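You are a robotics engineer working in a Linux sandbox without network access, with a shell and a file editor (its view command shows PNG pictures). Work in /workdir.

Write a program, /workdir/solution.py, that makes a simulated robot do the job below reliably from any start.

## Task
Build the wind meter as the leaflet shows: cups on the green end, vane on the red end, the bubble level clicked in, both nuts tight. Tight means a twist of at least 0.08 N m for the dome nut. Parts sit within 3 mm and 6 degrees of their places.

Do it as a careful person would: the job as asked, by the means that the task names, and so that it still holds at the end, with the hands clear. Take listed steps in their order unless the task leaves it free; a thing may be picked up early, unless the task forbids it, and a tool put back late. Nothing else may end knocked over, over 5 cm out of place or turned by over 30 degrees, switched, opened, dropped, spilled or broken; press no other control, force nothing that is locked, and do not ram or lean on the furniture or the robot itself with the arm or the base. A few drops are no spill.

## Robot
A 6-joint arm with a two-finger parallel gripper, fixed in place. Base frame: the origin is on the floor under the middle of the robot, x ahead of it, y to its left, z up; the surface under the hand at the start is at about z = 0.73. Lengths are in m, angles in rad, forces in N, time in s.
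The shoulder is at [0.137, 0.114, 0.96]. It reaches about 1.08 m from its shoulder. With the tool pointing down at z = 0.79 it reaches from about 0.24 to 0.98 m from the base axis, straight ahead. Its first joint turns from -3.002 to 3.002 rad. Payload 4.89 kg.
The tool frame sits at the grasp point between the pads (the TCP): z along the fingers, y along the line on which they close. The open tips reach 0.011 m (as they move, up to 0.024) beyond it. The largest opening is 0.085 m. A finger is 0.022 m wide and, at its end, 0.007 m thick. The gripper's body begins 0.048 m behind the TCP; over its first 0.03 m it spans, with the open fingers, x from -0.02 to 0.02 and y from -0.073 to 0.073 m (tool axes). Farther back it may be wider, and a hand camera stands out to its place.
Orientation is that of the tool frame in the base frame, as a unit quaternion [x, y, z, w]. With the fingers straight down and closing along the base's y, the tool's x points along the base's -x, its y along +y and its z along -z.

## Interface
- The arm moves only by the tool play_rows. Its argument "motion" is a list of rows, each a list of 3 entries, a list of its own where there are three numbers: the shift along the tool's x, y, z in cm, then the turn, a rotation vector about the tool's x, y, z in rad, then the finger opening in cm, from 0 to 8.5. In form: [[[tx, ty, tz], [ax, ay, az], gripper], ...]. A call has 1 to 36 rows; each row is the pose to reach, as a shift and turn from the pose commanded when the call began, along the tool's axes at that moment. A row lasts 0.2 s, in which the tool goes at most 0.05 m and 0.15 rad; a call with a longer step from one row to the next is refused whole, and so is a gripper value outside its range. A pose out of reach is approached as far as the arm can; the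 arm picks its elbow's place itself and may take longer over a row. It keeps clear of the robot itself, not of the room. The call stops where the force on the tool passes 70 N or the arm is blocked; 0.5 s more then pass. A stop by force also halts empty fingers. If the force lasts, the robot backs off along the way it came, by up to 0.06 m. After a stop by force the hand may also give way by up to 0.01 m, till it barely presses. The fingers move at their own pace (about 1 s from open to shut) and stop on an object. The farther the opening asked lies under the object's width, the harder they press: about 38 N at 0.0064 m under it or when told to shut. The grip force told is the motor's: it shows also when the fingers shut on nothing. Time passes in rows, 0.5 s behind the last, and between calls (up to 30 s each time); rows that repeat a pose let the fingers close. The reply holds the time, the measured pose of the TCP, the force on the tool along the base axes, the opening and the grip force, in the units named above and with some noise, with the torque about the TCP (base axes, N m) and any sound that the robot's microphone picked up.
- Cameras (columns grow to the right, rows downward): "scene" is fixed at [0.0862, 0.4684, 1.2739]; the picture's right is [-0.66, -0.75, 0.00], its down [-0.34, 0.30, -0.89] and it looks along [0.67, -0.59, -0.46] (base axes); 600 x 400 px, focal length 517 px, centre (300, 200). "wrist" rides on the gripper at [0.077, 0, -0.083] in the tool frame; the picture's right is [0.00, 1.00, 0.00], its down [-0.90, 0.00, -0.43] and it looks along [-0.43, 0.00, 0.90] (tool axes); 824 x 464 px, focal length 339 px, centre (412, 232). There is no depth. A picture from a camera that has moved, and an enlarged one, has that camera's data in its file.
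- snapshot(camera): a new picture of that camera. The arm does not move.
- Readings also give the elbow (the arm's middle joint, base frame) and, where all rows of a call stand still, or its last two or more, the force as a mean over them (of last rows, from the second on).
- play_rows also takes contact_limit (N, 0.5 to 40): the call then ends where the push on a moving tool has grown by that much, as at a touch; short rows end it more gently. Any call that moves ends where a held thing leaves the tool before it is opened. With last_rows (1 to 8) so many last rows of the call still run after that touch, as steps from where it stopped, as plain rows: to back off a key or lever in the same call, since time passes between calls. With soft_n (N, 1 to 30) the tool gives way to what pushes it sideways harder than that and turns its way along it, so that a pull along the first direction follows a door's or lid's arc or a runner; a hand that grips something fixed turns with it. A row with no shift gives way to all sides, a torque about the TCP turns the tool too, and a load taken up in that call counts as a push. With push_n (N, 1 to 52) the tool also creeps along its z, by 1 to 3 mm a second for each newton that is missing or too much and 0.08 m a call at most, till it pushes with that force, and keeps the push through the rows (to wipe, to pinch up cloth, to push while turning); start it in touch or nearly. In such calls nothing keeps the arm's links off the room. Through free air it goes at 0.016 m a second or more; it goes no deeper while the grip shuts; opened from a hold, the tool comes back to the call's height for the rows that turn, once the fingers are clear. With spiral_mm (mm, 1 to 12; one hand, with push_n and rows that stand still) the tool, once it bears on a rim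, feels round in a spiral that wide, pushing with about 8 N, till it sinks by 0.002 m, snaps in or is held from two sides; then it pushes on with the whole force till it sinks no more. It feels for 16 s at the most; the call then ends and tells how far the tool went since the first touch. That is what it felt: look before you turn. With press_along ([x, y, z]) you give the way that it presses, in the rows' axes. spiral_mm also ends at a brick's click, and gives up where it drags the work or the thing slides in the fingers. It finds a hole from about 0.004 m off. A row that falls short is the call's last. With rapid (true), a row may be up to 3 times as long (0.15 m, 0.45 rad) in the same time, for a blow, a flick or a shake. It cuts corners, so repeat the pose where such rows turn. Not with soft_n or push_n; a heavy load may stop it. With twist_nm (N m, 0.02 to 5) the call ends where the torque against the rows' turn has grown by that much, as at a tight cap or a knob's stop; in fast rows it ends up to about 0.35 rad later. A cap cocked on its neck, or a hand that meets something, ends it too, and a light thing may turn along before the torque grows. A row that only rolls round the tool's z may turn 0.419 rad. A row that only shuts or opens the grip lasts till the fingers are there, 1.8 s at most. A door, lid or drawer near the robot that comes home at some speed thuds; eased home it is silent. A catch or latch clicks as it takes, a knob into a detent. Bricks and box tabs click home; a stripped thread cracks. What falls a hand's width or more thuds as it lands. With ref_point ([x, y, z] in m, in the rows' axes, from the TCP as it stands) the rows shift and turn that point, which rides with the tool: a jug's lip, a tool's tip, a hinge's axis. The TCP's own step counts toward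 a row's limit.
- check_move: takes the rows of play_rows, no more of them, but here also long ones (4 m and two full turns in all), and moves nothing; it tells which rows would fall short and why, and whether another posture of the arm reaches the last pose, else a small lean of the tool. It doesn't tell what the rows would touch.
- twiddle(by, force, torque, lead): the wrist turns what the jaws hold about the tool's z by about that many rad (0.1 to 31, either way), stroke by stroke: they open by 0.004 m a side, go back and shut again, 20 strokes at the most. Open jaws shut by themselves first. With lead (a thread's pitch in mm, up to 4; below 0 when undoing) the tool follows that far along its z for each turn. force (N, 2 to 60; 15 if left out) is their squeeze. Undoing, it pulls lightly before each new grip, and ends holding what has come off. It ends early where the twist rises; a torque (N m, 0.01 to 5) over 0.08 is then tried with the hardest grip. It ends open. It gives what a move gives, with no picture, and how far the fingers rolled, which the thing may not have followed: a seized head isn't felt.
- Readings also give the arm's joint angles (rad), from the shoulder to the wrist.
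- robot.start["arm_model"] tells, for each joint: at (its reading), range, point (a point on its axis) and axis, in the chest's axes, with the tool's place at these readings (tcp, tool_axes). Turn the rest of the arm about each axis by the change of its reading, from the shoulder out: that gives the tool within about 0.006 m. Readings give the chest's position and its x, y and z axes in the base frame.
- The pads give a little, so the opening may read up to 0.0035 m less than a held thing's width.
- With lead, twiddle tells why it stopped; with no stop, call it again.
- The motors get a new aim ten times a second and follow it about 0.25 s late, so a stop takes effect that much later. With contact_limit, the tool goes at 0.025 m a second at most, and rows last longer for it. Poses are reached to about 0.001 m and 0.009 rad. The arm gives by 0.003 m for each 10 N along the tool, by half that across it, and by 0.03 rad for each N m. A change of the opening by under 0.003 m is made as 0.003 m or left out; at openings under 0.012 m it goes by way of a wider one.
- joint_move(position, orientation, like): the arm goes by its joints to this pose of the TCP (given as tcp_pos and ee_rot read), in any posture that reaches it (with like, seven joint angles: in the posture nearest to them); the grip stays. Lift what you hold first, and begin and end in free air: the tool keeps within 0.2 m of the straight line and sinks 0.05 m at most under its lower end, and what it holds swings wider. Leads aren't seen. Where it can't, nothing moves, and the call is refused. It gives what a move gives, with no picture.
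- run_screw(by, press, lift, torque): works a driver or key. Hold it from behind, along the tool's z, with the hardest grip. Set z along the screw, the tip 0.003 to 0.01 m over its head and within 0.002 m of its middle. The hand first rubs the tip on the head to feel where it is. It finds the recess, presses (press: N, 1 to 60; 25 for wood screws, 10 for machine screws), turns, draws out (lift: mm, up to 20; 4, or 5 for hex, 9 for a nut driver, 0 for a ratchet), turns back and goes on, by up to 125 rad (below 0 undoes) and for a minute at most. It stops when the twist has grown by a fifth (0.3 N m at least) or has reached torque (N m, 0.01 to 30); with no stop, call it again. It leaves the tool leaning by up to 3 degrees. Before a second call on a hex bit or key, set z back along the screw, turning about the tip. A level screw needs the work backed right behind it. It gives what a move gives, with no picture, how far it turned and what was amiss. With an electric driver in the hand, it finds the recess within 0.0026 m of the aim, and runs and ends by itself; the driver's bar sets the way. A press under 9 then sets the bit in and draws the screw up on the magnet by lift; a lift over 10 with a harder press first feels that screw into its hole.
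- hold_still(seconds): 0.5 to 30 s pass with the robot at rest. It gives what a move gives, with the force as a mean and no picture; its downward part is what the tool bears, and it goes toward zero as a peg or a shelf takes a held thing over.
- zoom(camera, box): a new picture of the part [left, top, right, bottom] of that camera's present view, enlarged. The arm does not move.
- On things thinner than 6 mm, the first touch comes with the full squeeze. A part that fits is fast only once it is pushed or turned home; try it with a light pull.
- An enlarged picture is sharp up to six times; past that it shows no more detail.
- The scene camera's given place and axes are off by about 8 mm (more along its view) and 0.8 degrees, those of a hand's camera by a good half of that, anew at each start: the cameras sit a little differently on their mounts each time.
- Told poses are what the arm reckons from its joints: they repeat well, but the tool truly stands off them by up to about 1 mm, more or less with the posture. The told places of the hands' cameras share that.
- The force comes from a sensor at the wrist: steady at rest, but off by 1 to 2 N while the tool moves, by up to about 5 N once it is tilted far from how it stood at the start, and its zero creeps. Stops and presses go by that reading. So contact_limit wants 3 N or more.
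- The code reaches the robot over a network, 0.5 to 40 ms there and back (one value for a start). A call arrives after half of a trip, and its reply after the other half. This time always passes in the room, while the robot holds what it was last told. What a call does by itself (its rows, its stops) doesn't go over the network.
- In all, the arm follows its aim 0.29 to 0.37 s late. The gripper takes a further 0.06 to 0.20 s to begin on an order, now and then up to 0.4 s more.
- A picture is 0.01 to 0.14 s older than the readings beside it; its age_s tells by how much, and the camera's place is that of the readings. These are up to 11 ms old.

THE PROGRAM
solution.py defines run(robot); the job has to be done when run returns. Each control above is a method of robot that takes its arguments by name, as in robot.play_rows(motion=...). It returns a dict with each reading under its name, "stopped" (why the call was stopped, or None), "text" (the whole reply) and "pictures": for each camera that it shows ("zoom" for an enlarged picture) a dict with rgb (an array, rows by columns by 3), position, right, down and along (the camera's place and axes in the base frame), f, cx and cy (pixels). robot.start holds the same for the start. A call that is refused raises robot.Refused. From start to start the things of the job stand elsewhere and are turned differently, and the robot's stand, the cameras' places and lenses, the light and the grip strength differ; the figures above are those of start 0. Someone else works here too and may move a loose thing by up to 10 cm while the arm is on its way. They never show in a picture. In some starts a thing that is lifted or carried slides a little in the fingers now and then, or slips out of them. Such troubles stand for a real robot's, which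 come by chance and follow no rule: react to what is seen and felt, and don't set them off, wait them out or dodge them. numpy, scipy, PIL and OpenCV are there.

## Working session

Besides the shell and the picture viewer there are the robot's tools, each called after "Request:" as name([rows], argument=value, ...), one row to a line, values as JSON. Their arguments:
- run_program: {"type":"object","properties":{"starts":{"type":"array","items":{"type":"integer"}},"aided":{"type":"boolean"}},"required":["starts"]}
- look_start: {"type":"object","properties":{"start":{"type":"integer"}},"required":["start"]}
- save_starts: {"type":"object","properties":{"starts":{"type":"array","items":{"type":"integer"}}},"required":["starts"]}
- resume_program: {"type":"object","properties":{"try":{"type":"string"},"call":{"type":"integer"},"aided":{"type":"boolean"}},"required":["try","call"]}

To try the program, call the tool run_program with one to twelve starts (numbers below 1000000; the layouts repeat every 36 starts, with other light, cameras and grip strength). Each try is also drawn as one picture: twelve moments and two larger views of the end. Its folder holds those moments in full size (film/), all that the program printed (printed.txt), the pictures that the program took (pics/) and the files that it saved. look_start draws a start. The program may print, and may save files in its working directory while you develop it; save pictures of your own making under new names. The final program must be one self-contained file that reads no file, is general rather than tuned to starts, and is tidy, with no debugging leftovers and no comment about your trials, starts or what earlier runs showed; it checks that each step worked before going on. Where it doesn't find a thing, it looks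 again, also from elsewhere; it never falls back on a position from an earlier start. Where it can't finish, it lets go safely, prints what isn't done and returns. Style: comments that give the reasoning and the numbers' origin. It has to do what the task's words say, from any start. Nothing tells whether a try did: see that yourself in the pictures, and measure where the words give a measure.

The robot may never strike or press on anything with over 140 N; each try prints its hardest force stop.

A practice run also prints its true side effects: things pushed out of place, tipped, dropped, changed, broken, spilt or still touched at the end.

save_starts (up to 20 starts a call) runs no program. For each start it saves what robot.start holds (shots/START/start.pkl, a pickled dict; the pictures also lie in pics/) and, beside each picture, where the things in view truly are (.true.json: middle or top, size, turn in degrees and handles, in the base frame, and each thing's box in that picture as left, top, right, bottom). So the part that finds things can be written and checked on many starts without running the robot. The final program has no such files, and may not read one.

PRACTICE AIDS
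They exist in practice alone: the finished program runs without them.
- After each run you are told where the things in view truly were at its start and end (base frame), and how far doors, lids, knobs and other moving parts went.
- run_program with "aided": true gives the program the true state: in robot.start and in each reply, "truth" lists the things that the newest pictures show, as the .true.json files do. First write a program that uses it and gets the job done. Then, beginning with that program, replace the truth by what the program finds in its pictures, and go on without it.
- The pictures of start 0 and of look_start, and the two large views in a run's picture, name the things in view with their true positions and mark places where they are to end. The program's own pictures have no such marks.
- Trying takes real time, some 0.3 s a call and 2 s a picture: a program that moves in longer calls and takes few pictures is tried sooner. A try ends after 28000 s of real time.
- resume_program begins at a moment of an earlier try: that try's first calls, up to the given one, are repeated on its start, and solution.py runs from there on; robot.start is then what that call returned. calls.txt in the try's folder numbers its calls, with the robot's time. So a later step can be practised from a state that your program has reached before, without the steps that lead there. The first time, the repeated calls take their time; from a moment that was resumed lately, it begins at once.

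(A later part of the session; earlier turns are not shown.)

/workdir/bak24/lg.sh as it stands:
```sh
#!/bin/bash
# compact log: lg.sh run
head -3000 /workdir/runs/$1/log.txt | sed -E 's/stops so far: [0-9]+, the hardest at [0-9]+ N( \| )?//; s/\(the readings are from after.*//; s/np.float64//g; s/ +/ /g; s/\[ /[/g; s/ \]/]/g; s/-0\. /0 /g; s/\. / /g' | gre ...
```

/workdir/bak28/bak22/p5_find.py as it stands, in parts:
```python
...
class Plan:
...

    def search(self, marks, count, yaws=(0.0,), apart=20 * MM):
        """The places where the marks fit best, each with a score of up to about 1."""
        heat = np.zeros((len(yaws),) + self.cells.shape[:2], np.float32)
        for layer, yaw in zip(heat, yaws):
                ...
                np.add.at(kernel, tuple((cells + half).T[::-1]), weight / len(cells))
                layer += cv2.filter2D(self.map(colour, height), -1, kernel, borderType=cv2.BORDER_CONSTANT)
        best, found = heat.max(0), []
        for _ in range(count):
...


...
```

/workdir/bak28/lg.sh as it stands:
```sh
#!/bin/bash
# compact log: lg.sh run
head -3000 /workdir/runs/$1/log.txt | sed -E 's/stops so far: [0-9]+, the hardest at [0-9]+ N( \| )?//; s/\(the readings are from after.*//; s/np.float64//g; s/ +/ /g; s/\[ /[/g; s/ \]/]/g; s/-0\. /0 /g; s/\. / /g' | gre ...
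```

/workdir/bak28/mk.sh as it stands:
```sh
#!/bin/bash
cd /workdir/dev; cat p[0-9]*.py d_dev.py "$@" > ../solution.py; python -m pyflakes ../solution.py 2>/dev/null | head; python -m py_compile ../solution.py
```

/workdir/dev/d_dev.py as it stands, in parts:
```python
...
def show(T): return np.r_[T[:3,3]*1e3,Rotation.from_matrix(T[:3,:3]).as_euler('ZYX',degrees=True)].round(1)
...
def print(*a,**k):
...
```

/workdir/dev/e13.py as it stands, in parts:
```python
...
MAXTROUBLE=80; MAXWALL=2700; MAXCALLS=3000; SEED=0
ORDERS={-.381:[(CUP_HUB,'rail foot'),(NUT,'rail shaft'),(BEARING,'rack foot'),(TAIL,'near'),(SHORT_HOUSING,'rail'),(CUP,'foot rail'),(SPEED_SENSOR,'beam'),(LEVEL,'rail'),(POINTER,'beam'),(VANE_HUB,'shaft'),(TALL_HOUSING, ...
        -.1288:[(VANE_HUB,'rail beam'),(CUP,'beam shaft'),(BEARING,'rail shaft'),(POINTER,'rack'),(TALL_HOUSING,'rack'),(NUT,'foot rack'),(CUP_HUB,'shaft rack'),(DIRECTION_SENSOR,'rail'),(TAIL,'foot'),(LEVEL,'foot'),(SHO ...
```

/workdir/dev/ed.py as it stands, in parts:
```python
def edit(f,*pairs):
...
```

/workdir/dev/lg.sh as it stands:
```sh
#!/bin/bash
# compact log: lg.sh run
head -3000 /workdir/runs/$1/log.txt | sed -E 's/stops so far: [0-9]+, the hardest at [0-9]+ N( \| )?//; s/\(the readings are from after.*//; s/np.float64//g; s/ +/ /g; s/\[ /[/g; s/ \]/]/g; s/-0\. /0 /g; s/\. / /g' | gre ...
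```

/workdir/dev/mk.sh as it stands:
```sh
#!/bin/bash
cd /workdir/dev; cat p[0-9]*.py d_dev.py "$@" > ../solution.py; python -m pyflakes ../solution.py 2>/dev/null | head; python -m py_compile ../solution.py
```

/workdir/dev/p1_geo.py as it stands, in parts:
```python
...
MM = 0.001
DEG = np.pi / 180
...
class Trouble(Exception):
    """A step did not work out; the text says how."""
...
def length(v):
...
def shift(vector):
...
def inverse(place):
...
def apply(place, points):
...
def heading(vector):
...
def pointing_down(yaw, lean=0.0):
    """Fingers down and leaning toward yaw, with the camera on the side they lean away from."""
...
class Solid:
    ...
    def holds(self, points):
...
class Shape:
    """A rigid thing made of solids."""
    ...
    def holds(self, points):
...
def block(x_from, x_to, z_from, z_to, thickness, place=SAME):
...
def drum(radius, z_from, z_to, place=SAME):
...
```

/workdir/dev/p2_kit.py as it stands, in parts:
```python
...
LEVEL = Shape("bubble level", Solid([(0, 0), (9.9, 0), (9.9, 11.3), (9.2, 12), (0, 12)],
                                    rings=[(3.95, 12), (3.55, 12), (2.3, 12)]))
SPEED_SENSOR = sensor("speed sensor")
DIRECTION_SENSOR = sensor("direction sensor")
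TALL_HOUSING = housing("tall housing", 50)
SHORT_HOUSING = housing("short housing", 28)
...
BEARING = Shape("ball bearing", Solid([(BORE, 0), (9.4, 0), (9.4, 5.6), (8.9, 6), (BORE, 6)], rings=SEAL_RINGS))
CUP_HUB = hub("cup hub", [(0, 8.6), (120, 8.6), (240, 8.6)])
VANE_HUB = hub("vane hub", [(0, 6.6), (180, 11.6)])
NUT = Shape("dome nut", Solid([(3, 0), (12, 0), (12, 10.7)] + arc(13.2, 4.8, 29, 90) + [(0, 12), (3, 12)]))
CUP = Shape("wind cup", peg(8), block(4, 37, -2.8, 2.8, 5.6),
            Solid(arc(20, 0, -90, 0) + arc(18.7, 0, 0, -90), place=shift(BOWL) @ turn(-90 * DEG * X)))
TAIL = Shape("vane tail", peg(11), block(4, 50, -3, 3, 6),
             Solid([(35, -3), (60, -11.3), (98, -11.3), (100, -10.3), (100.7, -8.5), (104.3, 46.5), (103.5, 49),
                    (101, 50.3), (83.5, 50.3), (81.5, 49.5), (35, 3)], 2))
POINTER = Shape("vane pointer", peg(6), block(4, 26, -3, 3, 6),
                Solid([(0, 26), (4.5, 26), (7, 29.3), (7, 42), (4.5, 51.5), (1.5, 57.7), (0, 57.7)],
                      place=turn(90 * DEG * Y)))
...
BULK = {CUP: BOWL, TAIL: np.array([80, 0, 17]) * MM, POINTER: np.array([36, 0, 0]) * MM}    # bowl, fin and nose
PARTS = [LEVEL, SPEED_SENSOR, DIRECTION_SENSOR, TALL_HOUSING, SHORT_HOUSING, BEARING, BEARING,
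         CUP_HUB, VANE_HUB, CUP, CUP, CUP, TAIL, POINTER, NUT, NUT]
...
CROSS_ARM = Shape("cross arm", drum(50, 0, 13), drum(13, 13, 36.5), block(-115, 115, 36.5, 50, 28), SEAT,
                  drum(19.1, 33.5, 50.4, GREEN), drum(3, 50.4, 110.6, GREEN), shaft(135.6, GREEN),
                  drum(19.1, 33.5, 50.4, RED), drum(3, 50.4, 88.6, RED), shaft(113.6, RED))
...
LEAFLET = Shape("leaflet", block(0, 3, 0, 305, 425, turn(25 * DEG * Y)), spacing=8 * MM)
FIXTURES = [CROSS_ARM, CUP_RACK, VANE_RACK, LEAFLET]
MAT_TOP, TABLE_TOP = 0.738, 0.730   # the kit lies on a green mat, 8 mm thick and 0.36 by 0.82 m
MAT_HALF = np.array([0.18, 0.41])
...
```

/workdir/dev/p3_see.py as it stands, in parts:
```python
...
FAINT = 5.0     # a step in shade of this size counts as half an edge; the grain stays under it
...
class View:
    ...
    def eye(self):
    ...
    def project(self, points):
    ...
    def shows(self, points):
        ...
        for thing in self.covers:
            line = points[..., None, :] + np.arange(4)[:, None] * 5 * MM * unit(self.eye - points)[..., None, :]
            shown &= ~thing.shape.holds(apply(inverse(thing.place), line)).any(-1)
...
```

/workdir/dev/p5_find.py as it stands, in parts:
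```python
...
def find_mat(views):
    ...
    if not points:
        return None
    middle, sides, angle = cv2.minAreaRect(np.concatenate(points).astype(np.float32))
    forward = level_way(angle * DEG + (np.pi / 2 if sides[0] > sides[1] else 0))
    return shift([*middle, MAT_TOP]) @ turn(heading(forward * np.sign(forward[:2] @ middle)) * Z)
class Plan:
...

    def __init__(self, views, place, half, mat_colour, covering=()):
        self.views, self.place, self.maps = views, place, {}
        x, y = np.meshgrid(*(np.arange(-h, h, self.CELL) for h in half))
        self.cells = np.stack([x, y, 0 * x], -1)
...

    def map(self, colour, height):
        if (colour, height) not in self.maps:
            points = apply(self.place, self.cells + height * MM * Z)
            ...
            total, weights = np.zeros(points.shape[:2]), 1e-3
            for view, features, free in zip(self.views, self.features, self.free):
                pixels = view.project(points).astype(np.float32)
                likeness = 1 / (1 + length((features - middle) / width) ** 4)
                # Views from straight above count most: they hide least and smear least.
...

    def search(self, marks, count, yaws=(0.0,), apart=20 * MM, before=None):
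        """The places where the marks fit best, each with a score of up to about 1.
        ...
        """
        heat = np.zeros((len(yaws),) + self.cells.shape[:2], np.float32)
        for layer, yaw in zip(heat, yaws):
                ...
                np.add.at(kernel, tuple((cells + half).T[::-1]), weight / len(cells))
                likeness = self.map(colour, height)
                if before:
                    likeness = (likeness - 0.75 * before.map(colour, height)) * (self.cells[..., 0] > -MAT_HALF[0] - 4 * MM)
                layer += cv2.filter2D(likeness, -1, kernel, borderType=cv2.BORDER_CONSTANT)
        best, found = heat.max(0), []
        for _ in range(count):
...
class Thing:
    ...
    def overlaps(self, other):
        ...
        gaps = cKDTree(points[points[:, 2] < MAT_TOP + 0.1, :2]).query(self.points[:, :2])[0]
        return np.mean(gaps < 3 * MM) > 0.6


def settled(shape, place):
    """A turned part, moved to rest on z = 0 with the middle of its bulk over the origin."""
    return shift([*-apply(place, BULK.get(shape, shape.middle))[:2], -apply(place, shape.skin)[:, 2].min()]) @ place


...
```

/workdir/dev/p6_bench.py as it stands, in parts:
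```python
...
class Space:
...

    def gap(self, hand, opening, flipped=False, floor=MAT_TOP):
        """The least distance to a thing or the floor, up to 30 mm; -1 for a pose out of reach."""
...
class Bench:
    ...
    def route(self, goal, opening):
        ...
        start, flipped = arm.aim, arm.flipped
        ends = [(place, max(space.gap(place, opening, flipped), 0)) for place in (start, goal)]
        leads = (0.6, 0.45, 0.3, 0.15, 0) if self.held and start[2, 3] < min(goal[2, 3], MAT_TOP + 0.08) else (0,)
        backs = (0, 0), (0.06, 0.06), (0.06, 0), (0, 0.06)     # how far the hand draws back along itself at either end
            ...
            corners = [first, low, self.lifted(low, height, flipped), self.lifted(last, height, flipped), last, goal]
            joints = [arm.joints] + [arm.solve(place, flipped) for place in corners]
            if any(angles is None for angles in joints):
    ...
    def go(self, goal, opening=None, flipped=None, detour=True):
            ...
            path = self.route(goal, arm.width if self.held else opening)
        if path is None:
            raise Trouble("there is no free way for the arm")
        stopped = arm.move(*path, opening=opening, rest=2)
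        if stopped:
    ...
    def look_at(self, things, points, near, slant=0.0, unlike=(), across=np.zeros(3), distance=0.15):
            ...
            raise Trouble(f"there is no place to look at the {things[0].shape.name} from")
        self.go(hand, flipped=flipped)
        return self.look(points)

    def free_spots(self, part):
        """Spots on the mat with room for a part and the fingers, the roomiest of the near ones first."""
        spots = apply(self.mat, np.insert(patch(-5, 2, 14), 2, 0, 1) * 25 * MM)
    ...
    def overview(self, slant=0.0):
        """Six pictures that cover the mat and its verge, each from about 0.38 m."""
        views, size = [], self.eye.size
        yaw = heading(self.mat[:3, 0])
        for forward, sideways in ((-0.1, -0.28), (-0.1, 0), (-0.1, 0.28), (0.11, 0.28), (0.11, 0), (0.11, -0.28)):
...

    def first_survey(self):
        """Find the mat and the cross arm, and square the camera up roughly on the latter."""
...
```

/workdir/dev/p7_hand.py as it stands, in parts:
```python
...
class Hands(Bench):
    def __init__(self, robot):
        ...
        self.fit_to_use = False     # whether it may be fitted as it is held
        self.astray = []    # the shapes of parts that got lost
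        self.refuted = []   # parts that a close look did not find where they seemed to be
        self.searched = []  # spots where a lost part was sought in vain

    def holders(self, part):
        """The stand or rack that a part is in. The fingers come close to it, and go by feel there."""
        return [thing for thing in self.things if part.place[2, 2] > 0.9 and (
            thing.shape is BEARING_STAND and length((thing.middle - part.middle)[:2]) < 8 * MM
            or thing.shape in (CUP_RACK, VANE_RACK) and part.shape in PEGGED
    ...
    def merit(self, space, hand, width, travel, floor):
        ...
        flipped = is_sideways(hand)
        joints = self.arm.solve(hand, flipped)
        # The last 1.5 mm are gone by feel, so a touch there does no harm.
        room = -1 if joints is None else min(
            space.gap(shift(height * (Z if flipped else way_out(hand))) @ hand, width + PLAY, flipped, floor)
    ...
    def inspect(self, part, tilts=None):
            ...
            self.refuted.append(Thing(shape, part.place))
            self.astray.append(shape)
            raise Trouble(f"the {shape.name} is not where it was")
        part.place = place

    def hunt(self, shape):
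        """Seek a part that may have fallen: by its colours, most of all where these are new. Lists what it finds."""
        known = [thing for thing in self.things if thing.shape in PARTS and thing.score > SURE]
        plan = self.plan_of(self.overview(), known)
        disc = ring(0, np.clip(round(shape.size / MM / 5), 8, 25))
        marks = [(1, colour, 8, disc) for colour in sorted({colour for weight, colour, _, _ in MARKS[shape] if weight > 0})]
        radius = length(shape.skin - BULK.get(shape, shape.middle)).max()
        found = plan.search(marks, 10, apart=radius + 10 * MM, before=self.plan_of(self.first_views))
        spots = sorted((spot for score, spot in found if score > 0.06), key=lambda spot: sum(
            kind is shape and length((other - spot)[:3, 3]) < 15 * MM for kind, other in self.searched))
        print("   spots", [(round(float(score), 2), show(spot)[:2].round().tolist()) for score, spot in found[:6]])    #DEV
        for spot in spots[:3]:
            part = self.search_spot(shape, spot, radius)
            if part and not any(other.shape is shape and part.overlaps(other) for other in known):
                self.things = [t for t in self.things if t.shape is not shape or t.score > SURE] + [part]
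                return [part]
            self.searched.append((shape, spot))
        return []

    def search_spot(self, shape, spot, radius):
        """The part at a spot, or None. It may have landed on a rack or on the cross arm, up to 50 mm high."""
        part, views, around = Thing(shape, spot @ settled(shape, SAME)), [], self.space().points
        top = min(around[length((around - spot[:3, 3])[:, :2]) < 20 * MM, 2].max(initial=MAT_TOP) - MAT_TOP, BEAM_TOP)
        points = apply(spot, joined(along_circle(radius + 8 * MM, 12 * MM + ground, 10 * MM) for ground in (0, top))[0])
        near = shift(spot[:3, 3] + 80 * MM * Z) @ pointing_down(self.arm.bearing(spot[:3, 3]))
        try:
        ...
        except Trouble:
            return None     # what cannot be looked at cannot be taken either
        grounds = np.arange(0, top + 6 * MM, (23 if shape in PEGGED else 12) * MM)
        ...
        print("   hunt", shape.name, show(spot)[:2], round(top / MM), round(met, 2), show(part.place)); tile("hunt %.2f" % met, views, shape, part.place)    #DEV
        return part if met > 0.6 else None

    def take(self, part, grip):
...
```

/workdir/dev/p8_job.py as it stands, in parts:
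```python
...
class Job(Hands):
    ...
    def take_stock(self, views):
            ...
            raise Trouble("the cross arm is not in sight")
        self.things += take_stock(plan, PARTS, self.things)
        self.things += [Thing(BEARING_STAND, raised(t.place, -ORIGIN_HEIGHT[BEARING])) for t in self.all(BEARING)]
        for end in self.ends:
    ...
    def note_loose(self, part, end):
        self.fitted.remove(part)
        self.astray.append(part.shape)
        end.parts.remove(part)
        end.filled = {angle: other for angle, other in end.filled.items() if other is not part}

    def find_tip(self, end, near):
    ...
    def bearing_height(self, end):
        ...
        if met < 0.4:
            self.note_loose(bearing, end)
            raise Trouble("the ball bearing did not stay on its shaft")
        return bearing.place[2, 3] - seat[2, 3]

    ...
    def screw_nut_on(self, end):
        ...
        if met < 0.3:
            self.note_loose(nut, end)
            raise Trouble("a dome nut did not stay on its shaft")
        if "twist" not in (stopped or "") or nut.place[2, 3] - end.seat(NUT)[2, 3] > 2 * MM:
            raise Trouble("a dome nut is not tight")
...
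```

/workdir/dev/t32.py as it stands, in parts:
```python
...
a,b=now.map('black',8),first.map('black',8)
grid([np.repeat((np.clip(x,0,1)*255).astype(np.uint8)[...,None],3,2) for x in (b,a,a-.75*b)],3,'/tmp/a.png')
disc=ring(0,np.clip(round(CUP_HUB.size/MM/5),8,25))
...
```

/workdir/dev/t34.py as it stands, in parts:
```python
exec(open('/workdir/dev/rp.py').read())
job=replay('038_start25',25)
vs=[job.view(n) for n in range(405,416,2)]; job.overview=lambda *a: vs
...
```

```bash
cd /workdir/dev; ./final.sh; mkdir -p ../bak41 && cp p*_*.py ../bak41/; cat ed.py; cat > /tmp/e1.py <<'EOF'
exec(open('/workdir/dev/ed.py').read())
edit('p2_kit.py', '''FIXTURES = [CROSS_ARM''', '''# A weather logger with a small wind meter on top stands behind the mat; this is its room in the mat's frame.
LOGGER = Shape("logger", block(240, 480, 0, 130, 370, shift(-615 * MM * Y)),
               drum(70, 130, 205, shift(np.array([285, -470, 0]) * MM)), spacing=12 * MM)
FIXTURES = [CROSS_ARM''')
edit('p3_see.py', '''points[..., None, :] + np.arange(4)[:, None] * 5 * MM * unit''', '''points[..., None, :] + np.r_[0:15:5, 15:50:10][:, None] * MM * unit''')
edit('p5_find.py',
'''    def __init__(self, views, place, half, mat_colour, covering=()):
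        self.views, self.place, self.maps = views, place, {}
''', '''    def __init__(self, views, place, half, mat_colour, covering=(), earlier=()):
        self.views, self.place, self.maps = views, place, {}
        self.emphasis = list(map(self.news, views, earlier)) or [1] * len(views)
''',
'''    def map(self, colour, height):
''', '''    def news(self, view, earlier):
        """About 1 for a pixel unlike any near it in an earlier view from the same stand.

        What looks as it did counts for little on the mat, and for nothing beside it.
        """
        ground = view.on_plane(np.stack(np.meshgrid(*map(np.arange, view.size)), -1), MAT_TOP)
        old = cv2.remap(earlier.shades, earlier.project(ground).astype(np.float32), None,
                        cv2.INTER_LINEAR, borderMode=cv2.BORDER_REPLICATE)
        change = length(view.shades - np.clip(view.shades, cv2.erode(old, np.ones((5, 5))), cv2.dilate(old, np.ones((5, 5)))))
        on_mat = (np.abs(apply(inverse(self.place), ground)[..., :2]) < MAT_HALF).all(-1)
        return np.maximum(change ** 2 / (change ** 2 + (3 * FAINT) ** 2), 0.15 * on_mat).astype(np.float32)

    def map(self, colour, height):
''',
'''for view, features, free in zip(self.views, self.features, self.free):''', '''for view, features, free, emphasis in zip(self.views, self.features, self.free, self.emphasis):''',
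'''likeness = 1 / (1 + length(''', '''likeness = emphasis / (1 + length(''',
('''    def search(self, marks, count, yaws=(0.0,), apart=20 * MM, before=None):''', '''        heat = np.zeros('''),
'''    def search(self, marks, count, yaws=(0.0,), apart=20 * MM):
        """The places where the marks fit best, each with a score of up to about 1."""
''',
('''                likeness = self.map(colour, height)
''', '''        best, found = heat'''),
'''                layer += cv2.filter2D(self.map(colour, height), -1, kernel, borderType=cv2.BORDER_CONSTANT)
''',
'''        return np.mean(gaps < 3 * MM) > 0.6
''', '''        return np.mean(gaps < 3 * MM) > 0.6

    def clashes(self, other):
        """Whether the two cannot both be there."""
        inside = other.shape.holds(apply(inverse(other.place), self.points))
        return inside.mean() > 0.25 or other.shape is self.shape and length(other.middle - self.middle) < 8 * MM
''')
edit('p6_bench.py',
'''    def gap(self, hand, opening, flipped=False, floor=MAT_TOP):''', '''    def gap(self, hand, opening, flipped=False, floor=MAT_TOP, joints=None):''',
'''        joints = self.arm.solve(hand, flipped)
        if joints is None:
            return -1.0''', '''        joints = self.arm.solve(hand, flipped) if joints is None else joints
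        if joints is None:
            return -1.0''',
'''        ends = [(place, max(space.gap(place, opening, flipped), 0)) for place in (start, goal)]
''', '''        ends = [(place, max(space.gap(place, opening, flipped, joints=joints), 0))
                for place, joints in ((start, arm.joints), (goal, None))]
''',
('''            joints = [arm.joints] + [arm.solve(place, flipped) for place in corners]''', '''        return None

    def aloft'''),
'''            joints = [arm.solve(place, flipped) for place in corners]
            # A stop may have left the hand just outside the easy reach; then the way begins at a later corner.
            joints = [arm.joints] + list(itertools.dropwhile(lambda angles: angles is None, joints[:2])) + joints[2:]
            if any(angles is None for angles in joints):
                continue
            path = []
            for first, last in zip(joints, joints[1:]):
                # No part of the hand moves by more than 20 mm from one trial to the next.
                count = int(np.abs(last - first) @ (0.9, 0.9, 0.5, 0.3, 0.25, 0.1) / (20 * MM) + 0.8)
                path += [(arm.forward(angles)[0], angles) for angles in np.linspace(first, last, count + 1)[1:]]
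            # Close to its ends the way may be as tight as they are.
            if all(space.gap(place, opening, joints=angles) >= min(
                    [berth] + [gap - 1.5 * MM + 0.1 * length(place[:3, 3] - end[:3, 3]) for end, gap in ends])
                   for place, angles in path[:-1]):
                return thinned(start, [place for place, _ in path[:-1]] + [goal])
''',
'''        if path is None:
            raise Trouble("there is no free way''', '''        if path is None:
            arm.feel(25 * MM * Z, step=5 * MM)      # should it be hemmed in here, the next try starts higher up
            raise Trouble("there is no free way''',
'''        self.go(hand, flipped=flipped)
        return self.look(points)
''', '''        self.go(hand, flipped=flipped)
        view = self.look(points)
        view.covers += [thing for thing in self.all(CROSS_ARM) if thing not in things]
        return view
''',
('''        views, size = [], self.eye.size
''', '''    def first_survey'''),
'''        hands, yaw = [], heading(self.mat[:3, 0])
        for forward, sideways in ((-0.1, -0.28), (-0.1, 0), (-0.1, 0.28), (0.11, 0.28), (0.11, 0), (0.11, -0.28)):
            point = apply(self.mat, (forward, sideways, 0))
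            stands = (self.eye.stand(point, 0.38, pointing_down(yaw, lean), 12 * DEG)
                      for lean in slant + np.arange(0, 45, 4) * DEG)
            hands += [hand for hand in stands if self.arm.solve(hand) is not None][:1]
        return [self.wide_look(hand) for hand in hands]

    def wide_look(self, hand):
        """A picture without the bottom third, which the fingers fill."""
        self.go(self.lifted(hand, 0, False), None if self.held else OPEN, flipped=False)
        return self.eye.zoom(np.r_[self.eye.size * (1 / 6, 0), self.eye.size * (5 / 6, 2 / 3)])

    def plan_of(self, views, covering=(), earlier=()):
        return Plan(views, self.mat, MAT_HALF + 0.11, self.mat_colour, covering, earlier)

''')
edit('p7_hand.py',
'''        self.astray = []    # the shapes of parts that got lost
''', '''        self.astray = {}    # for each shape, the spots where such a part got lost
''',
'''        self.searched = []  # spots where a lost part was sought in vain

''', '''        self.searched = []  # spots where a lost part was sought in vain

    def note_lost(self, part):
        self.astray.setdefault(part.shape, []).append(part.middle[:2])

''',
'''            self.astray.append(shape)
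''', '''            self.note_lost(part)
''',
('''    def hunt(self, shape):''', '''    def search_spot'''),
'''    def hunt(self, shape):
        """Seek a part where its colours are new, first within 10 cm of where it got lost. Lists what it finds."""
        known = [thing for thing in self.things if thing.score > SURE]
        plan = self.plan_of([self.wide_look(view.hand) for view in self.first_views],
                            [thing for thing in known if thing.shape in PARTS], self.first_views)
        disc = ring(0, np.clip(round(shape.size / MM / 5), 8, 25))
        marks = [(1, colour, 8, disc) for colour in sorted({colour for weight, colour, _, _ in MARKS[shape] if weight > 0})]
        radius = length(shape.skin - BULK.get(shape, shape.middle)).max()
        spots = []
        for score, spot in plan.search(marks, 12, apart=radius + 10 * MM):
            away = min((length(spot[:2, 3] - lost) for lost in self.astray.get(shape, ())), default=0)
            tries = sum(kind is shape and length((other - spot)[:3, 3]) < 15 * MM for kind, other in self.searched)
            if score > 0.04:
                spots.append((score * (0.2 + np.exp(-(away / 0.1) ** 2)) * 0.3 ** tries, tries, spot))
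        print("   spots", [(round(float(score), 2), show(spot)[:2].round().tolist()) for score, _, spot in sorted(spots, key=lambda entry: -entry[0])[:6]])    #DEV
        for _, tries, spot in sorted(spots, key=lambda entry: -entry[0])[:3]:
            part, met = self.search_spot(shape, spot, radius)
            # A spot that keeps standing out gets the benefit of the doubt.
            if met > (0.47 if tries else 0.6) and not any(part.clashes(other) for other in known):
                self.things = [t for t in self.things if t.shape is not shape or t.score > SURE] + [part]
                return [part]
            self.searched.append((shape, spot))
        return []

''',
'''        """The part at a spot, or None. It may have landed on a rack or on the cross arm, up to 50 mm high."""''',
'''        """A part fitted at a spot, and how well. It may have landed on a rack or on the cross arm, up to 50 mm high."""''',
'''            return None     # what cannot''', '''            return part, 0.0    # what cannot''',
'''        return part if met > 0.6 else None
''', '''        return part, met
''')
edit('p8_job.py',
'''        self.things += take_stock(plan, PARTS, self.things)
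''', '''        self.things += take_stock(plan, PARTS, self.things) + [Thing(LOGGER, self.mat)]
''',
'''        self.astray.append(part.shape)
        end.parts.remove(part)''', '''        end.parts.remove(part)''',
'''            self.note_loose(bearing, end)
''', '''            self.note_loose(bearing, end)
            self.note_lost(bearing)
''',
'''            self.note_loose(nut, end)
''', '''            self.note_loose(nut, end)
            self.note_lost(nut)
''',
'''                self.astray.append(part.shape)
                if self.find_dropped(self.let_go(sunk + 15 * MM)):
                    return
''', '''                self.note_lost(self.let_go(sunk + 15 * MM))
                if self.find_dropped(part):
                    return
                self.things.remove(part)
''')
EOF
python /tmp/e1.py; grep -n "astray\|note_loose\|note_lost" p*.py
```

```text
  2626  17836 138391 ../solution.py
def edit(f,*pairs):
    f='/workdir/dev/'+f; s=open(f).read()
    for a,b in zip(pairs[::2],pairs[1::2]):
        if isinstance(a,tuple):
            i=s.index(a[0]); j=len(s) if a[1] is None else s.index(a[1],i+1); s=s[:i]+b+s[j:]
        else:
            assert s.count(a)>=1,(f,a); s=s.replace(a,b)
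    open(f,'w').write(s)
p7_hand.py:138:        self.astray = {}    # for each shape, the spots where such a part got lost
p7_hand.py:142:    def note_lost(self, part):
p7_hand.py:143:        self.astray.setdefault(part.shape, []).append(part.middle[:2])
p7_hand.py:234:            self.note_lost(part)
p7_hand.py:248:            away = min((length(spot[:2, 3] - lost) for lost in self.astray.get(shape, ())), default=0)
p8_job.py:87:        if not sure and (not found or shape in self.astray):
p8_job.py:160:    def note_loose(self, part, end):
p8_job.py:297:        self.note_loose(part, end)
p8_job.py:578:            self.note_loose(bearing, end)
p8_job.py:579:            self.note_lost(bearing)
p8_job.py:640:                self.note_loose(part, end)
p8_job.py:693:            self.note_loose(nut, end)
p8_job.py:694:            self.note_lost(nut)
p8_job.py:744:                self.note_lost(self.let_go(sunk + 15 * MM))
```

```bash
cd /workdir/dev; cat > t35.py <<'EOF'
exec(open('/workdir/dev/rp.py').read())
job=replay('038_start25',25)
vs=[job.view(n) for n in range(405,416,2)]
print([np.round(length((a.hand-b.hand)[:3,3])*1e3) for a,b in zip(vs,job.first_views)])
it=iter(vs); job.wide_look=lambda *a: next(it)
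job.things=[t for t in job.things if t.shape is not CUP_HUB]
looks=iter([vs[5],vs[0]]*9); job.look_at=lambda *a,**k: next(looks)
t=time.time(); plan=job.plan_of(vs,(),job.first_views); print('news',time.time()-t)
im=np.vstack([np.hstack([v.rgb,np.repeat((e*255).astype(np.uint8)[...,None],3,2)]) for v,e in list(zip(vs,plan.emphasis))[::2]+[(vs[5],plan.emphasis[5])]])
cv2.imwrite('/tmp/a.png',cv2.resize(im,None,fx=.7,fy=.7,interpolation=cv2.INTER_AREA)[...,::-1])
t=time.time(); r=job.hunt(CUP_HUB); print(r and show(r[0].place),time.time()-t)
EOF
python t35.py 2>&1 | tail -12 | cut -c1-250; ./lg.sh 040_start23 190 | grep -E "^##|DROP|RESULT|Trouble|hunt|spots" | head -70
```

```text
   stock 23 [('dome nut', np.float64(0.38)), ('bubble le', np.float64(0.31))]
   calibration [-2.81  0.89 16.84  0.31  0.25 -0.3 ] 0.06
   stock 23 [('bubble le', np.float64(0.34))]
[np.float64(25.0), np.float64(30.0), np.float64(34.0), np.float64(34.0), np.float64(29.0), np.float64(4.0)]
news 0.35395288467407227
   spots [(0.95, [736.0, -331.0]), (0.59, [484.0, -97.0]), (0.55, [478.0, -271.0]), (0.55, [688.0, -97.0]), (0.52, [474.0, -157.0]), (0.52, [478.0, -455.0])]
   hunt cup hub [ 736.11 -331.03] 23 0.77 [ 733.84 -328.45  761.82 -116.08    0.      0.  ]
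[ 733.84 -328.45  761.82 -116.08    0.      0.  ] 14.542856216430664
## cup hub call 29 t 78.0 wall 95
DROP cup hub rail [814.1 -225.2 888.1 37.3 0 -0.] call 40
RESULT cup hub rail ok troubles 0 calls 42 66 wall 60 [(0.799, -0.115, 0.749), (0.798, -0.115, 0.749)]
DROP cup hub foot [754.4 -33.3 886.9 -54.4 0 -0.] call 67
 spots [(0.92, [667.0, -57.0]), (0.25, [729.0, 5.0]), (0.21, [739.0, 39.0]), (0.18, [912.0, 477.0]), (0.18, [959.0, 23.0]), (0.17, [914.0, 419.0])]
 hunt cup hub [666.7 -57.1] 0 0.83 [662.2 -59.3 760.4 -102.5 22.7 174.5]
RESULT cup hub foot ok troubles 0 calls 69 141 wall 132 [(0.663, -0.055, 0.751), (0.662, -0.055, 0.751), (0.622, 0.299, 0.788), (0.622, 0.299, 0.759)]
## dome nut call 147 t 330.8 wall 331
DROP dome nut rail [768.5 181.3 858.1 -0.1 0.1 -0.] call 158
 spots [(0.59, [770.0, 181.0]), (0.12, [778.0, 205.0]), (0.1, [895.0, -491.0]), (0.09, [794.0, 173.0]), (0.07, [899.0, -517.0]), (0.06, [985.0, -89.0])]
 hunt dome nut [770.4 181.1] 23 0.75 [768.7 181.1 772.5 -43.3 -1 179.6]
Trouble: the fingers missed the dome nut
 spots [(0.62, [625.0, -307.0]), (0.12, [901.0, -495.0]), (0.08, [897.0, -529.0]), (0.07, [1030.0, 127.0]), (0.06, [985.0, -89.0]), (0.05, [1014.0, 69.0])]
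 hunt dome nut [625 -307.1] 18 0.78 [622.7 -299 749.4 93.6 89.9 178.7]
RESULT dome nut rail ok troubles 1 calls 160 270 wall 221 [(0.636, -0.37, 0.747), (0.769, 0.181, 0.771), (0.769, 0.182, 0.771), (0.624, -0.306, 0.777)]
DROP dome nut shaft [773.1 97.2 886.3 -85.2 0 -0.1] call 271
 spots [(0.28, [770.0, 111.0]), (0.21, [764.0, 73.0]), (0.12, [796.0, 111.0]), (0.1, [800.0, 73.0]), (0.09, [895.0, -491.0]), (0.08, [1030.0, 127.0])]
 hunt dome nut [770.5 111.1] 50 0.66 [770.6 97 802.1 75.2 -0.5 177.4]
Trouble: the part slipped out of the fingers
Trouble: the dome nut is not where it was
 spots [(0.63, [627.0, -307.0]), (0.17, [641.0, -369.0]), (0.16, [897.0, -499.0]), (0.11, [895.0, -529.0]), (0.06, [1028.0, 125.0]), (0.05, [1014.0, 69.0])]
 hunt dome nut [627 -307.1] 0 0.83 [622.4 -298.9 749.1 -67.2 89.6 -0.2]
RESULT dome nut shaft ok troubles 2 calls 273 404 wall 282 [(0.636, -0.37, 0.747), (0.623, -0.297, 0.747), (0.772, 0.097, 0.799), (0.77, 0.089, 0.799)]
## ball bearing call 410 t 886.6 wall 863
DROP ball bearing rack [826.4 -289.5 872.6 0 0 -0.] call 421
 spots [(1.06, [755.0, -255.0]), (1.04, [765.0, -309.0]), (1.03, [755.0, -291.0]), (0.97, [835.0, -263.0]), (0.93, [827.0, -287.0]), (0.87, [1031.0, -515.0])]
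 hunt ball bearing [754.9 -255.] 30 0.39 [757.8 -265.6 759.4 179.3 87 -0.9]
 hunt ball bearing [765 -308.9] 50 0.78 [757.7 -280.5 763.4 179.4 83.4 -1.]
Trouble: the ball bearing is not where it was
 spots [(1.05, [755.0, -255.0]), (1.04, [765.0, -309.0]), (1.03, [755.0, -283.0]), (0.96, [1031.0, -515.0]), (0.94, [835.0, -263.0]), (0.93, [829.0, -291.0])]
 hunt ball bearing [765 -308.9] 50 0.64 [757.3 -281.6 761.5 179.2 83.8 -0.9]
Trouble: the ball bearing is not where it was
 spots [(1.03, [765.0, -309.0]), (0.99, [755.0, -283.0]), (0.95, [835.0, -263.0]), (0.95, [829.0, -289.0]), (0.94, [1031.0, -515.0]), (0.91, [755.0, -255.0])]
 hunt ball bearing [765 -308.9] 50 0.59 [757.5 -281.4 761.2 175.6 84.8 -4.2]
 hunt ball bearing [754.9 -283.] 50 0.49 [757.9 -280.4 759.5 179.3 87 -0.9]
 hunt ball bearing [834.9 -262.9] 33 0.58 [828.8 -257.7 758.1 -0.6 82.8 -0.9]
Trouble: the ball bearing is not where it was
 spots [(1.04, [765.0, -309.0]), (1.04, [755.0, -255.0]), (1.03, [755.0, -291.0]), (0.99, [835.0, -263.0]), (0.97, [829.0, -289.0]), (0.86, [765.0, -273.0])]
 hunt ball bearing [828.9 -288.9] 33 0.39 [827.1 -278.3 772.9 -10.6 55.9 -6.9]
Trouble: there is no free way for the arm
RESULT ball bearing rack LOST there is no free way for the arm troubles 4 calls 423 563 wall 426 [(0.653, 0.155, 0.752), (0.798, -0.306, 0.747)]
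## vane tail call 563 t 1308.5 wall 1303
Trouble: there is no free way for the arm
Trouble: there is no free way for the arm
Trouble: there is no free way for the arm
Trouble: there is no free way for the arm
Trouble: there is no free way for the arm
RESULT not picked vane tail there is no free way for the arm
## short housing call 563 t 1308.5 wall 1305
Trouble: there is no free way for the arm
Trouble: there is no free way for the arm
Trouble: there is no free way for the arm
Trouble: there is no free way for the arm
Trouble: there is no free way for the arm
RESULT not picked short housing there is no free way for the arm
## wind cup call 563 t 1308.5 wall 1308
Trouble: there is no free way for the arm
Trouble: there is no free way for the arm
Trouble: there is no free way for the arm
Trouble: there is no free way for the arm
Trouble: there is no free way for the arm
RESULT not picked wind cup there is no free way for the arm
## speed sensor call 563 t 1308.5 wall 1310
Trouble: there is no free way for the arm
Trouble: there is no free way for the arm
Trouble: there is no free way for the arm
Trouble: there is no free way for the arm
Trouble: there is no free way for the arm
RESULT not picked speed sensor there is no free way for the arm
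## bubble level call 563 t 1308.5 wall 1313
```

View /tmp/a.png

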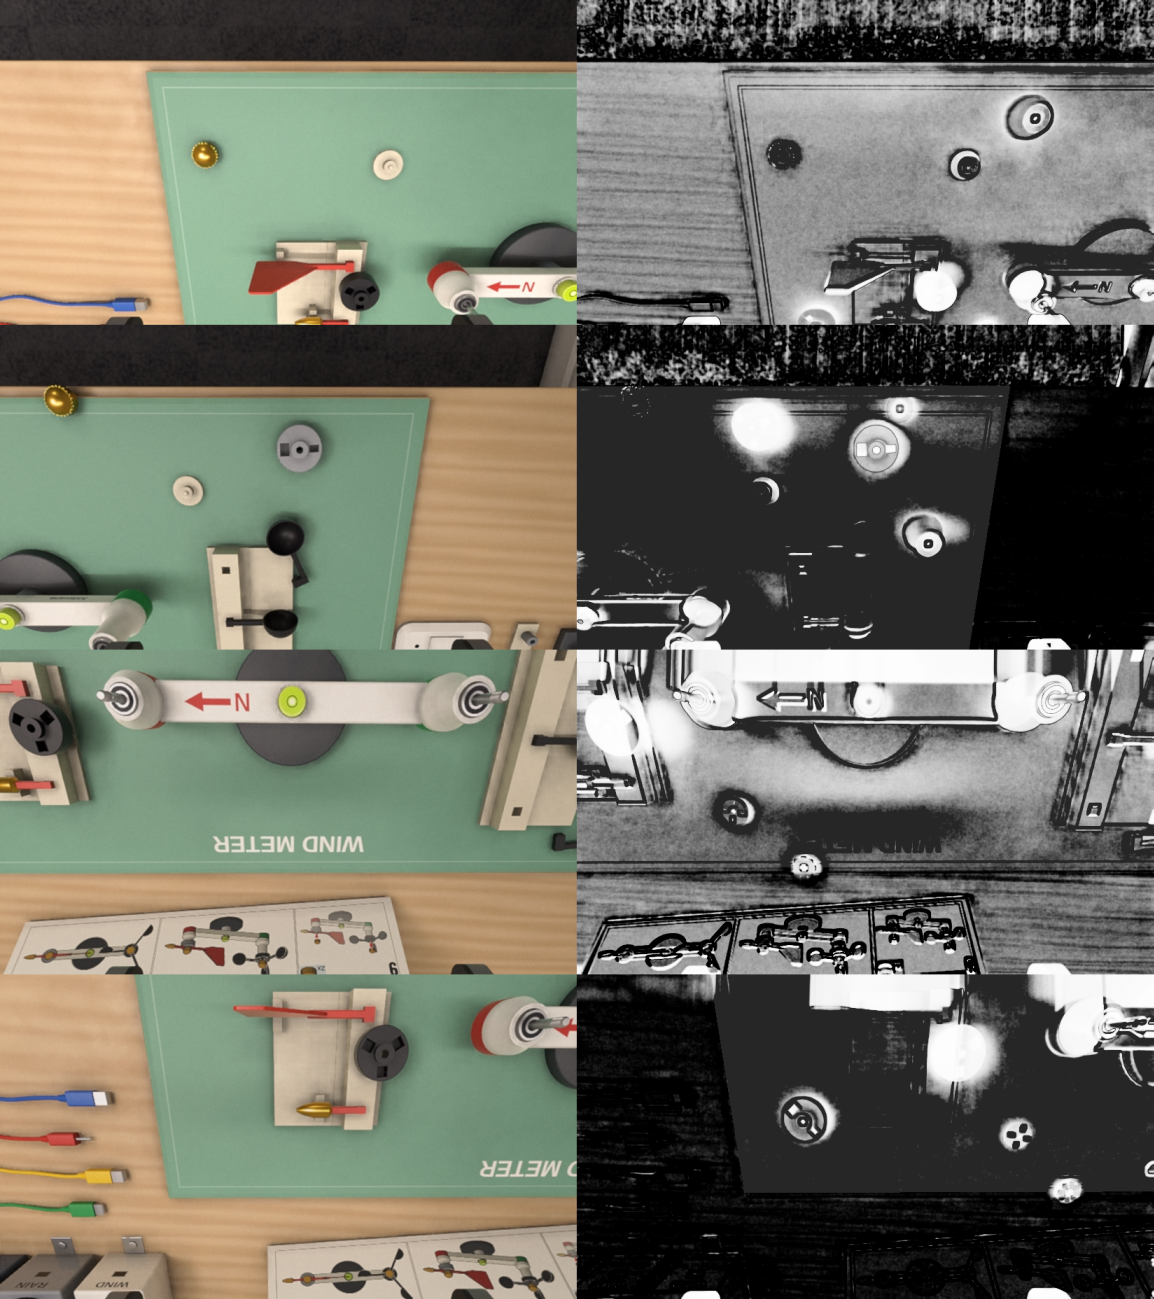

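```bash
cd /workdir/dev; cat > /tmp/e2.py <<'EOF'
exec(open('/workdir/dev/ed.py').read())
edit('p5_find.py', '''        change = length(view.shades - np.clip(''', '''        old *= np.median(view.shades / old, (0, 1))     # the exposure differs from picture to picture
        change = length(view.shades - np.clip(''')
EOF
python /tmp/e2.py; python t35.py 2>&1 | tail -4 | cut -c1-250; ./lg.sh 040_start25 190 | grep -E "^##|DROP|RESULT|Trouble|hunt|spots" | head -70
```

```text
news 0.37706446647644043
   spots [(0.94, [736.0, -331.0]), (0.51, [688.0, -97.0]), (0.41, [473.0, 371.0]), (0.41, [688.0, -131.0]), (0.3, [485.0, -635.0]), (0.3, [751.0, 147.0])]
   hunt cup hub [ 736.11 -331.03] 23 0.77 [ 733.84 -328.45  761.82 -116.08    0.      0.  ]
[ 733.84 -328.45  761.82 -116.08    0.      0.  ] 14.60210371017456
## vane hub call 29 t 80.7 wall 96
DROP vane hub rail [748.2 76.4 869.8 42.7 0.2 0.3] call 40
RESULT vane hub rail ok troubles 0 calls 42 66 wall 64 [(0.752, -0.003, 0.749), (0.753, -0.003, 0.749)]
DROP vane hub beam [713.3 -208.2 856.2 24.9 -0.1 -0.1] call 67
 spots [(0.35, [704.0, -213.0]), (0.31, [781.0, 359.0]), (0.25, [730.0, -235.0]), (0.23, [805.0, 335.0]), (0.19, [803.0, 385.0]), (0.18, [778.0, 301.0])]
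 hunt vane hub [703.9 -213.1] 50 0.67 [714 -207.5 789.6 24.1 0 0.]
RESULT vane hub beam ok troubles 0 calls 69 109 wall 99 [(0.715, -0.207, 0.801)]
## wind cup call 115 t 310.7 wall 311
DROP wind cup beam [713.2 -120.9 880.7 89.4 0.7 3.6] call 126
 spots [(0.58, [746.0, -61.0]), (0.16, [750.0, -133.0]), (0.13, [938.0, -193.0]), (0.12, [682.0, -109.0]), (0.1, [855.0, 379.0]), (0.09, [962.0, -333.0])]
 hunt wind cup [745.8 -61.1] 50 0.44 [752.3 -116.9 757.4 100.9 3.8 104.6]
 hunt wind cup [749.8 -133.1] 50 0.28 [736 -194.7 776.3 92.2 9.7 8.5]
 hunt wind cup [937.9 -192.9] 50 0.33 [934.5 -147.5 775.4 -81.1 29.5 27.3]
Trouble: the wind cup is not where it was
 spots [(0.58, [746.0, -61.0]), (0.17, [750.0, -133.0]), (0.14, [682.0, -109.0]), (0.13, [938.0, -193.0]), (0.1, [855.0, 377.0]), (0.1, [962.0, -335.0])]
 hunt wind cup [681.8 -109.1] 13 0.36 [700.2 -46.2 765.9 -89.6 -7.8 0.2]
 hunt wind cup [855.4 377.] 0 0.15 [858.8 327.2 755.8 90.7 2.8 -6.5]
 hunt wind cup [962 -334.9] 50 0.36 [961 -390.9 760.7 101.1 -19.2 -19.6]
Trouble: the wind cup is not where it was
 spots [(0.58, [746.0, -61.0]), (0.17, [750.0, -133.0]), (0.13, [938.0, -193.0]), (0.13, [682.0, -109.0]), (0.1, [962.0, -333.0]), (0.1, [863.0, 375.0])]
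 hunt wind cup [786 -369.] 33 0.35 [791.2 -322 744.5 -98.9 -11.8 17.4]
 hunt wind cup [921.5 331.1] 0 0.16 [875.4 320.8 754.7 32.9 12.2 120.5]
Trouble: the wind cup is not where it was
 spots [(0.59, [746.0, -61.0]), (0.23, [750.0, -133.0]), (0.19, [682.0, -109.0]), (0.14, [938.0, -193.0]), (0.1, [962.0, -331.0]), (0.1, [857.0, 379.0])]
 hunt wind cup [857.5 307.] 0 0.31 [789.9 286.4 730.5 1.4 -23.8 177.9]
 hunt wind cup [745.8 -61.1] 50 0.46 [752.2 -117.1 757.6 100.9 3.6 104.7]
 hunt wind cup [749.8 -133.1] 50 0.27 [735.8 -195.1 775.9 92.2 9.9 8.5]
Trouble: the wind cup is not where it was
RESULT wind cup beam LOST the wind cup is not where it was troubles 4 calls 128 294 wall 805 [(0.839, 0.192, 0.744), (0.665, 0.159, 0.745), (0.745, -0.082, 0.75)]
## ball bearing call 294 t 993.4 wall 1141
DROP ball bearing rail [776.1 -328.2 868.6 0.2 -0.1 0.] call 305
 spots [(1.05, [750.0, 143.0]), (1.04, [706.0, -379.0]), (1.03, [708.0, -401.0]), (1.01, [784.0, -357.0]), (1.01, [710.0, -359.0]), (0.88, [778.0, -387.0])]
 hunt ball bearing [749.6 142.9] 5 0.28 [772.8 151.7 736.8 -133.7 15.9 3.1]
 hunt ball bearing [706 -379.1] 50 0.48 [702.5 -380.2 759.4 0.9 84.7 0.7]
 hunt ball bearing [708 -401.1] 50 0.52 [702.1 -380.7 760 -0.8 87.6 -0.8]
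Trouble: the ball bearing is not in sight
 spots [(1.08, [750.0, 147.0]), (1.04, [706.0, -379.0]), (1.04, [786.0, -361.0]), (1.03, [716.0, -409.0]), (0.99, [710.0, -359.0]), (0.83, [778.0, -389.0])]
 hunt ball bearing [786 -361.] 33 0.6 [777.7 -344.5 758.8 0.6 85 1.1]
 spots [(1.12, [750.0, 147.0]), (1.04, [706.0, -379.0]), (1.02, [786.0, -361.0]), (1.01, [716.0, -409.0]), (1.0, [706.0, -359.0]), (0.96, [780.0, -389.0])]
 hunt ball bearing [786 -361.] 33 0.85 [778.5 -347.8 741.3 3.8 88.6 -2.]
Trouble: the ball bearing is not where it was
 spots [(1.08, [750.0, 147.0]), (1.05, [706.0, -379.0]), (1.04, [716.0, -407.0]), (1.03, [782.0, -363.0]), (0.99, [706.0, -359.0]), (0.98, [780.0, -389.0])]
 hunt ball bearing [782 -363.] 33 0.46 [787.5 -379.2 757.8 -153.8 85.5 28.]
 hunt ball bearing [706 -359.1] 33 0.53 [702.4 -366.5 759.2 -0.8 87 -0.8]
 hunt ball bearing [780 -389.] 33 0.43 [774.5 -378.7 769.5 3.6 86.6 -1.9]
Trouble: the ball bearing is not in sight
 spots [(1.11, [750.0, 147.0]), (1.04, [706.0, -379.0]), (1.02, [716.0, -409.0]), (0.99, [786.0, -361.0]), (0.99, [706.0, -359.0]), (0.95, [780.0, -389.0])]
 hunt ball bearing [703.8 -59.1] 50 0.35 [696.7 -61.8 780.8 0.9 87.4 0.6]
 hunt ball bearing [747.6 126.9] 5 0.43 [760.9 112.4 748.3 -90.8 85.2 -0.8]
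 hunt ball bearing [733.8 -57.1] 50 0.35 [734.6 -54.6 780.2 1.3 66.2 0.3]
Trouble: the ball bearing is not where it was
RESULT ball bearing rail LOST the ball bearing is not where it was troubles 4 calls 307 488 wall 499 [(0.603, 0.055, 0.752), (0.719, -0.244, 0.741)]
## vane pointer call 488 t 1532.4 wall 1658
DROP vane pointer rack [774 -343.1 884.6 -88.2 -0.3 0.] call 499
Trouble: the part slipped out of the fingers
 spots [(0.4, [800.0, -437.0]), (0.18, [730.0, -251.0]), (0.16, [812.0, -627.0]), (0.12, [724.0, -199.0]), (0.11, [978.0, -209.0]), (0.1, [806.0, -489.0])]
 hunt vane pointer [800.1 -437.] 33 0.7 [799.7 -477.9 743.6 86.2 0.3 -73.5]
Trouble: there is no free way for the arm
Trouble: there is no free way for the arm
Trouble: there is no free way for the arm
RESULT vane pointer rack LOST there is no free way for the arm troubles 4 calls 501 559 wall 154 [(0.8, -0.451, 0.744), (0.801, -0.451, 0.744), (0.806, -0.451, 0.744)]
## tall housing call 559 t 1716.9 wall 1828
Trouble: there is no free way for the arm
Trouble: there is no free way for the arm
Trouble: there is no free way for the arm
Trouble: there is no free way for the arm
Trouble: there is no free way for the arm
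RESULT not picked tall housing there is no free way for the arm
## dome nut call 559 t 1716.9 wall 1828
Trouble: there is no free way for the arm
```

View /tmp/a.png

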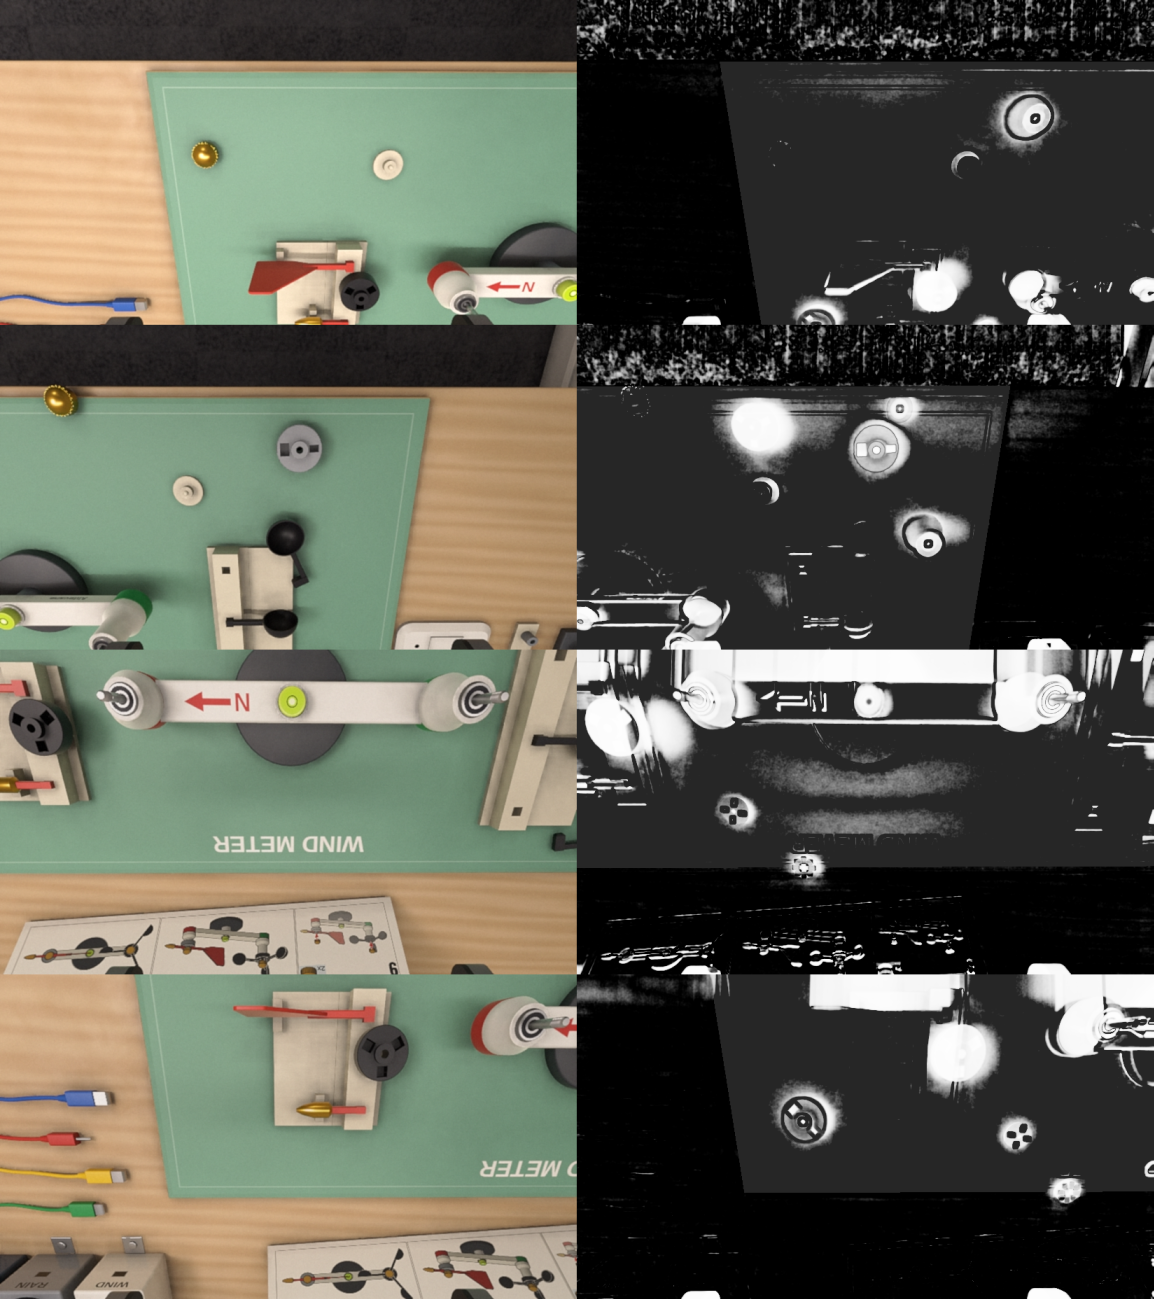

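```bash
cd /workdir/dev; (timeout 500 python t15.py 4 8 2>&1 | tail -8 | cut -c1-220) & (timeout 500 python t26.py A 7 2>&1 | tail -8 | cut -c1-220); wait
python - <<'EOF'
s=open('/workdir/dev/e13.py').read()
i=s.index('ORDERS={')
s=s[:i]+'''ORDERS={-.381:[(BEARING,'rack foot'),(TAIL,'near'),(SHORT_HOUSING,'rail'),(CUP,'foot rail'),(SPEED_SENSOR,'beam'),(LEVEL,'rail'),(POINTER,'beam'),(VANE_HUB,'shaft'),(TALL_HOUSING,'near'),(NUT,'rail shaft'),(CUP_HUB,'rail foot')],
        -.1288:[(CUP,'beam shaft'),(BEARING,'rail shaft'),(POINTER,'rack'),(TALL_HOUSING,'rack'),(NUT,'foot rack'),(CUP_HUB,'shaft rack'),(DIRECTION_SENSOR,'rail'),(TAIL,'foot'),(LEVEL,'foot'),(SHORT_HOUSING,'near'),(VANE_HUB,'rail beam')]}
'''
open('/workdir/dev/e13.py','w').write(s)
EOF
./mk.sh e13.py
```

```text
   lay nearer wind cup [1013.04  168.36  747.39   85.72   12.62   45.28] [725.99 -12.87 742.78 167.28 -12.66  90.  ] [1005.74  194.23  760.1    78.71   24.95  150.51]
   turned -119.99999999999999 0.042 [0 0 0] []
== drop vane tail
Trouble: dropped
   turned 37.17632965138806 0.042 [0 0 0] []
== drop dome nut
Trouble: dropped
== calls 767 pics 193 t 968 cpu 50
   turned -135.0 0.042 [0 0 0] []
   turned 29.87362008568096 0.042 [0 0 0] []
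== calls 653 pics 156 t 842 cpu 45
== 8 [0, 28, 114]
   lay nearer wind cup [765.87 121.25 750.   100.21  -2.6   28.44] [ 656.2  -119.67  747.99  -23.96   -7.49   65.  ] [ 747.51  180.26  768.73 -130.82    1.67 -153.51]
   turned -90.0 0.042 [0 0 0] []
   turned 25.960903192794508 0.042 [0 0 0] []
== calls 640 pics 156 t 799 cpu 48
```

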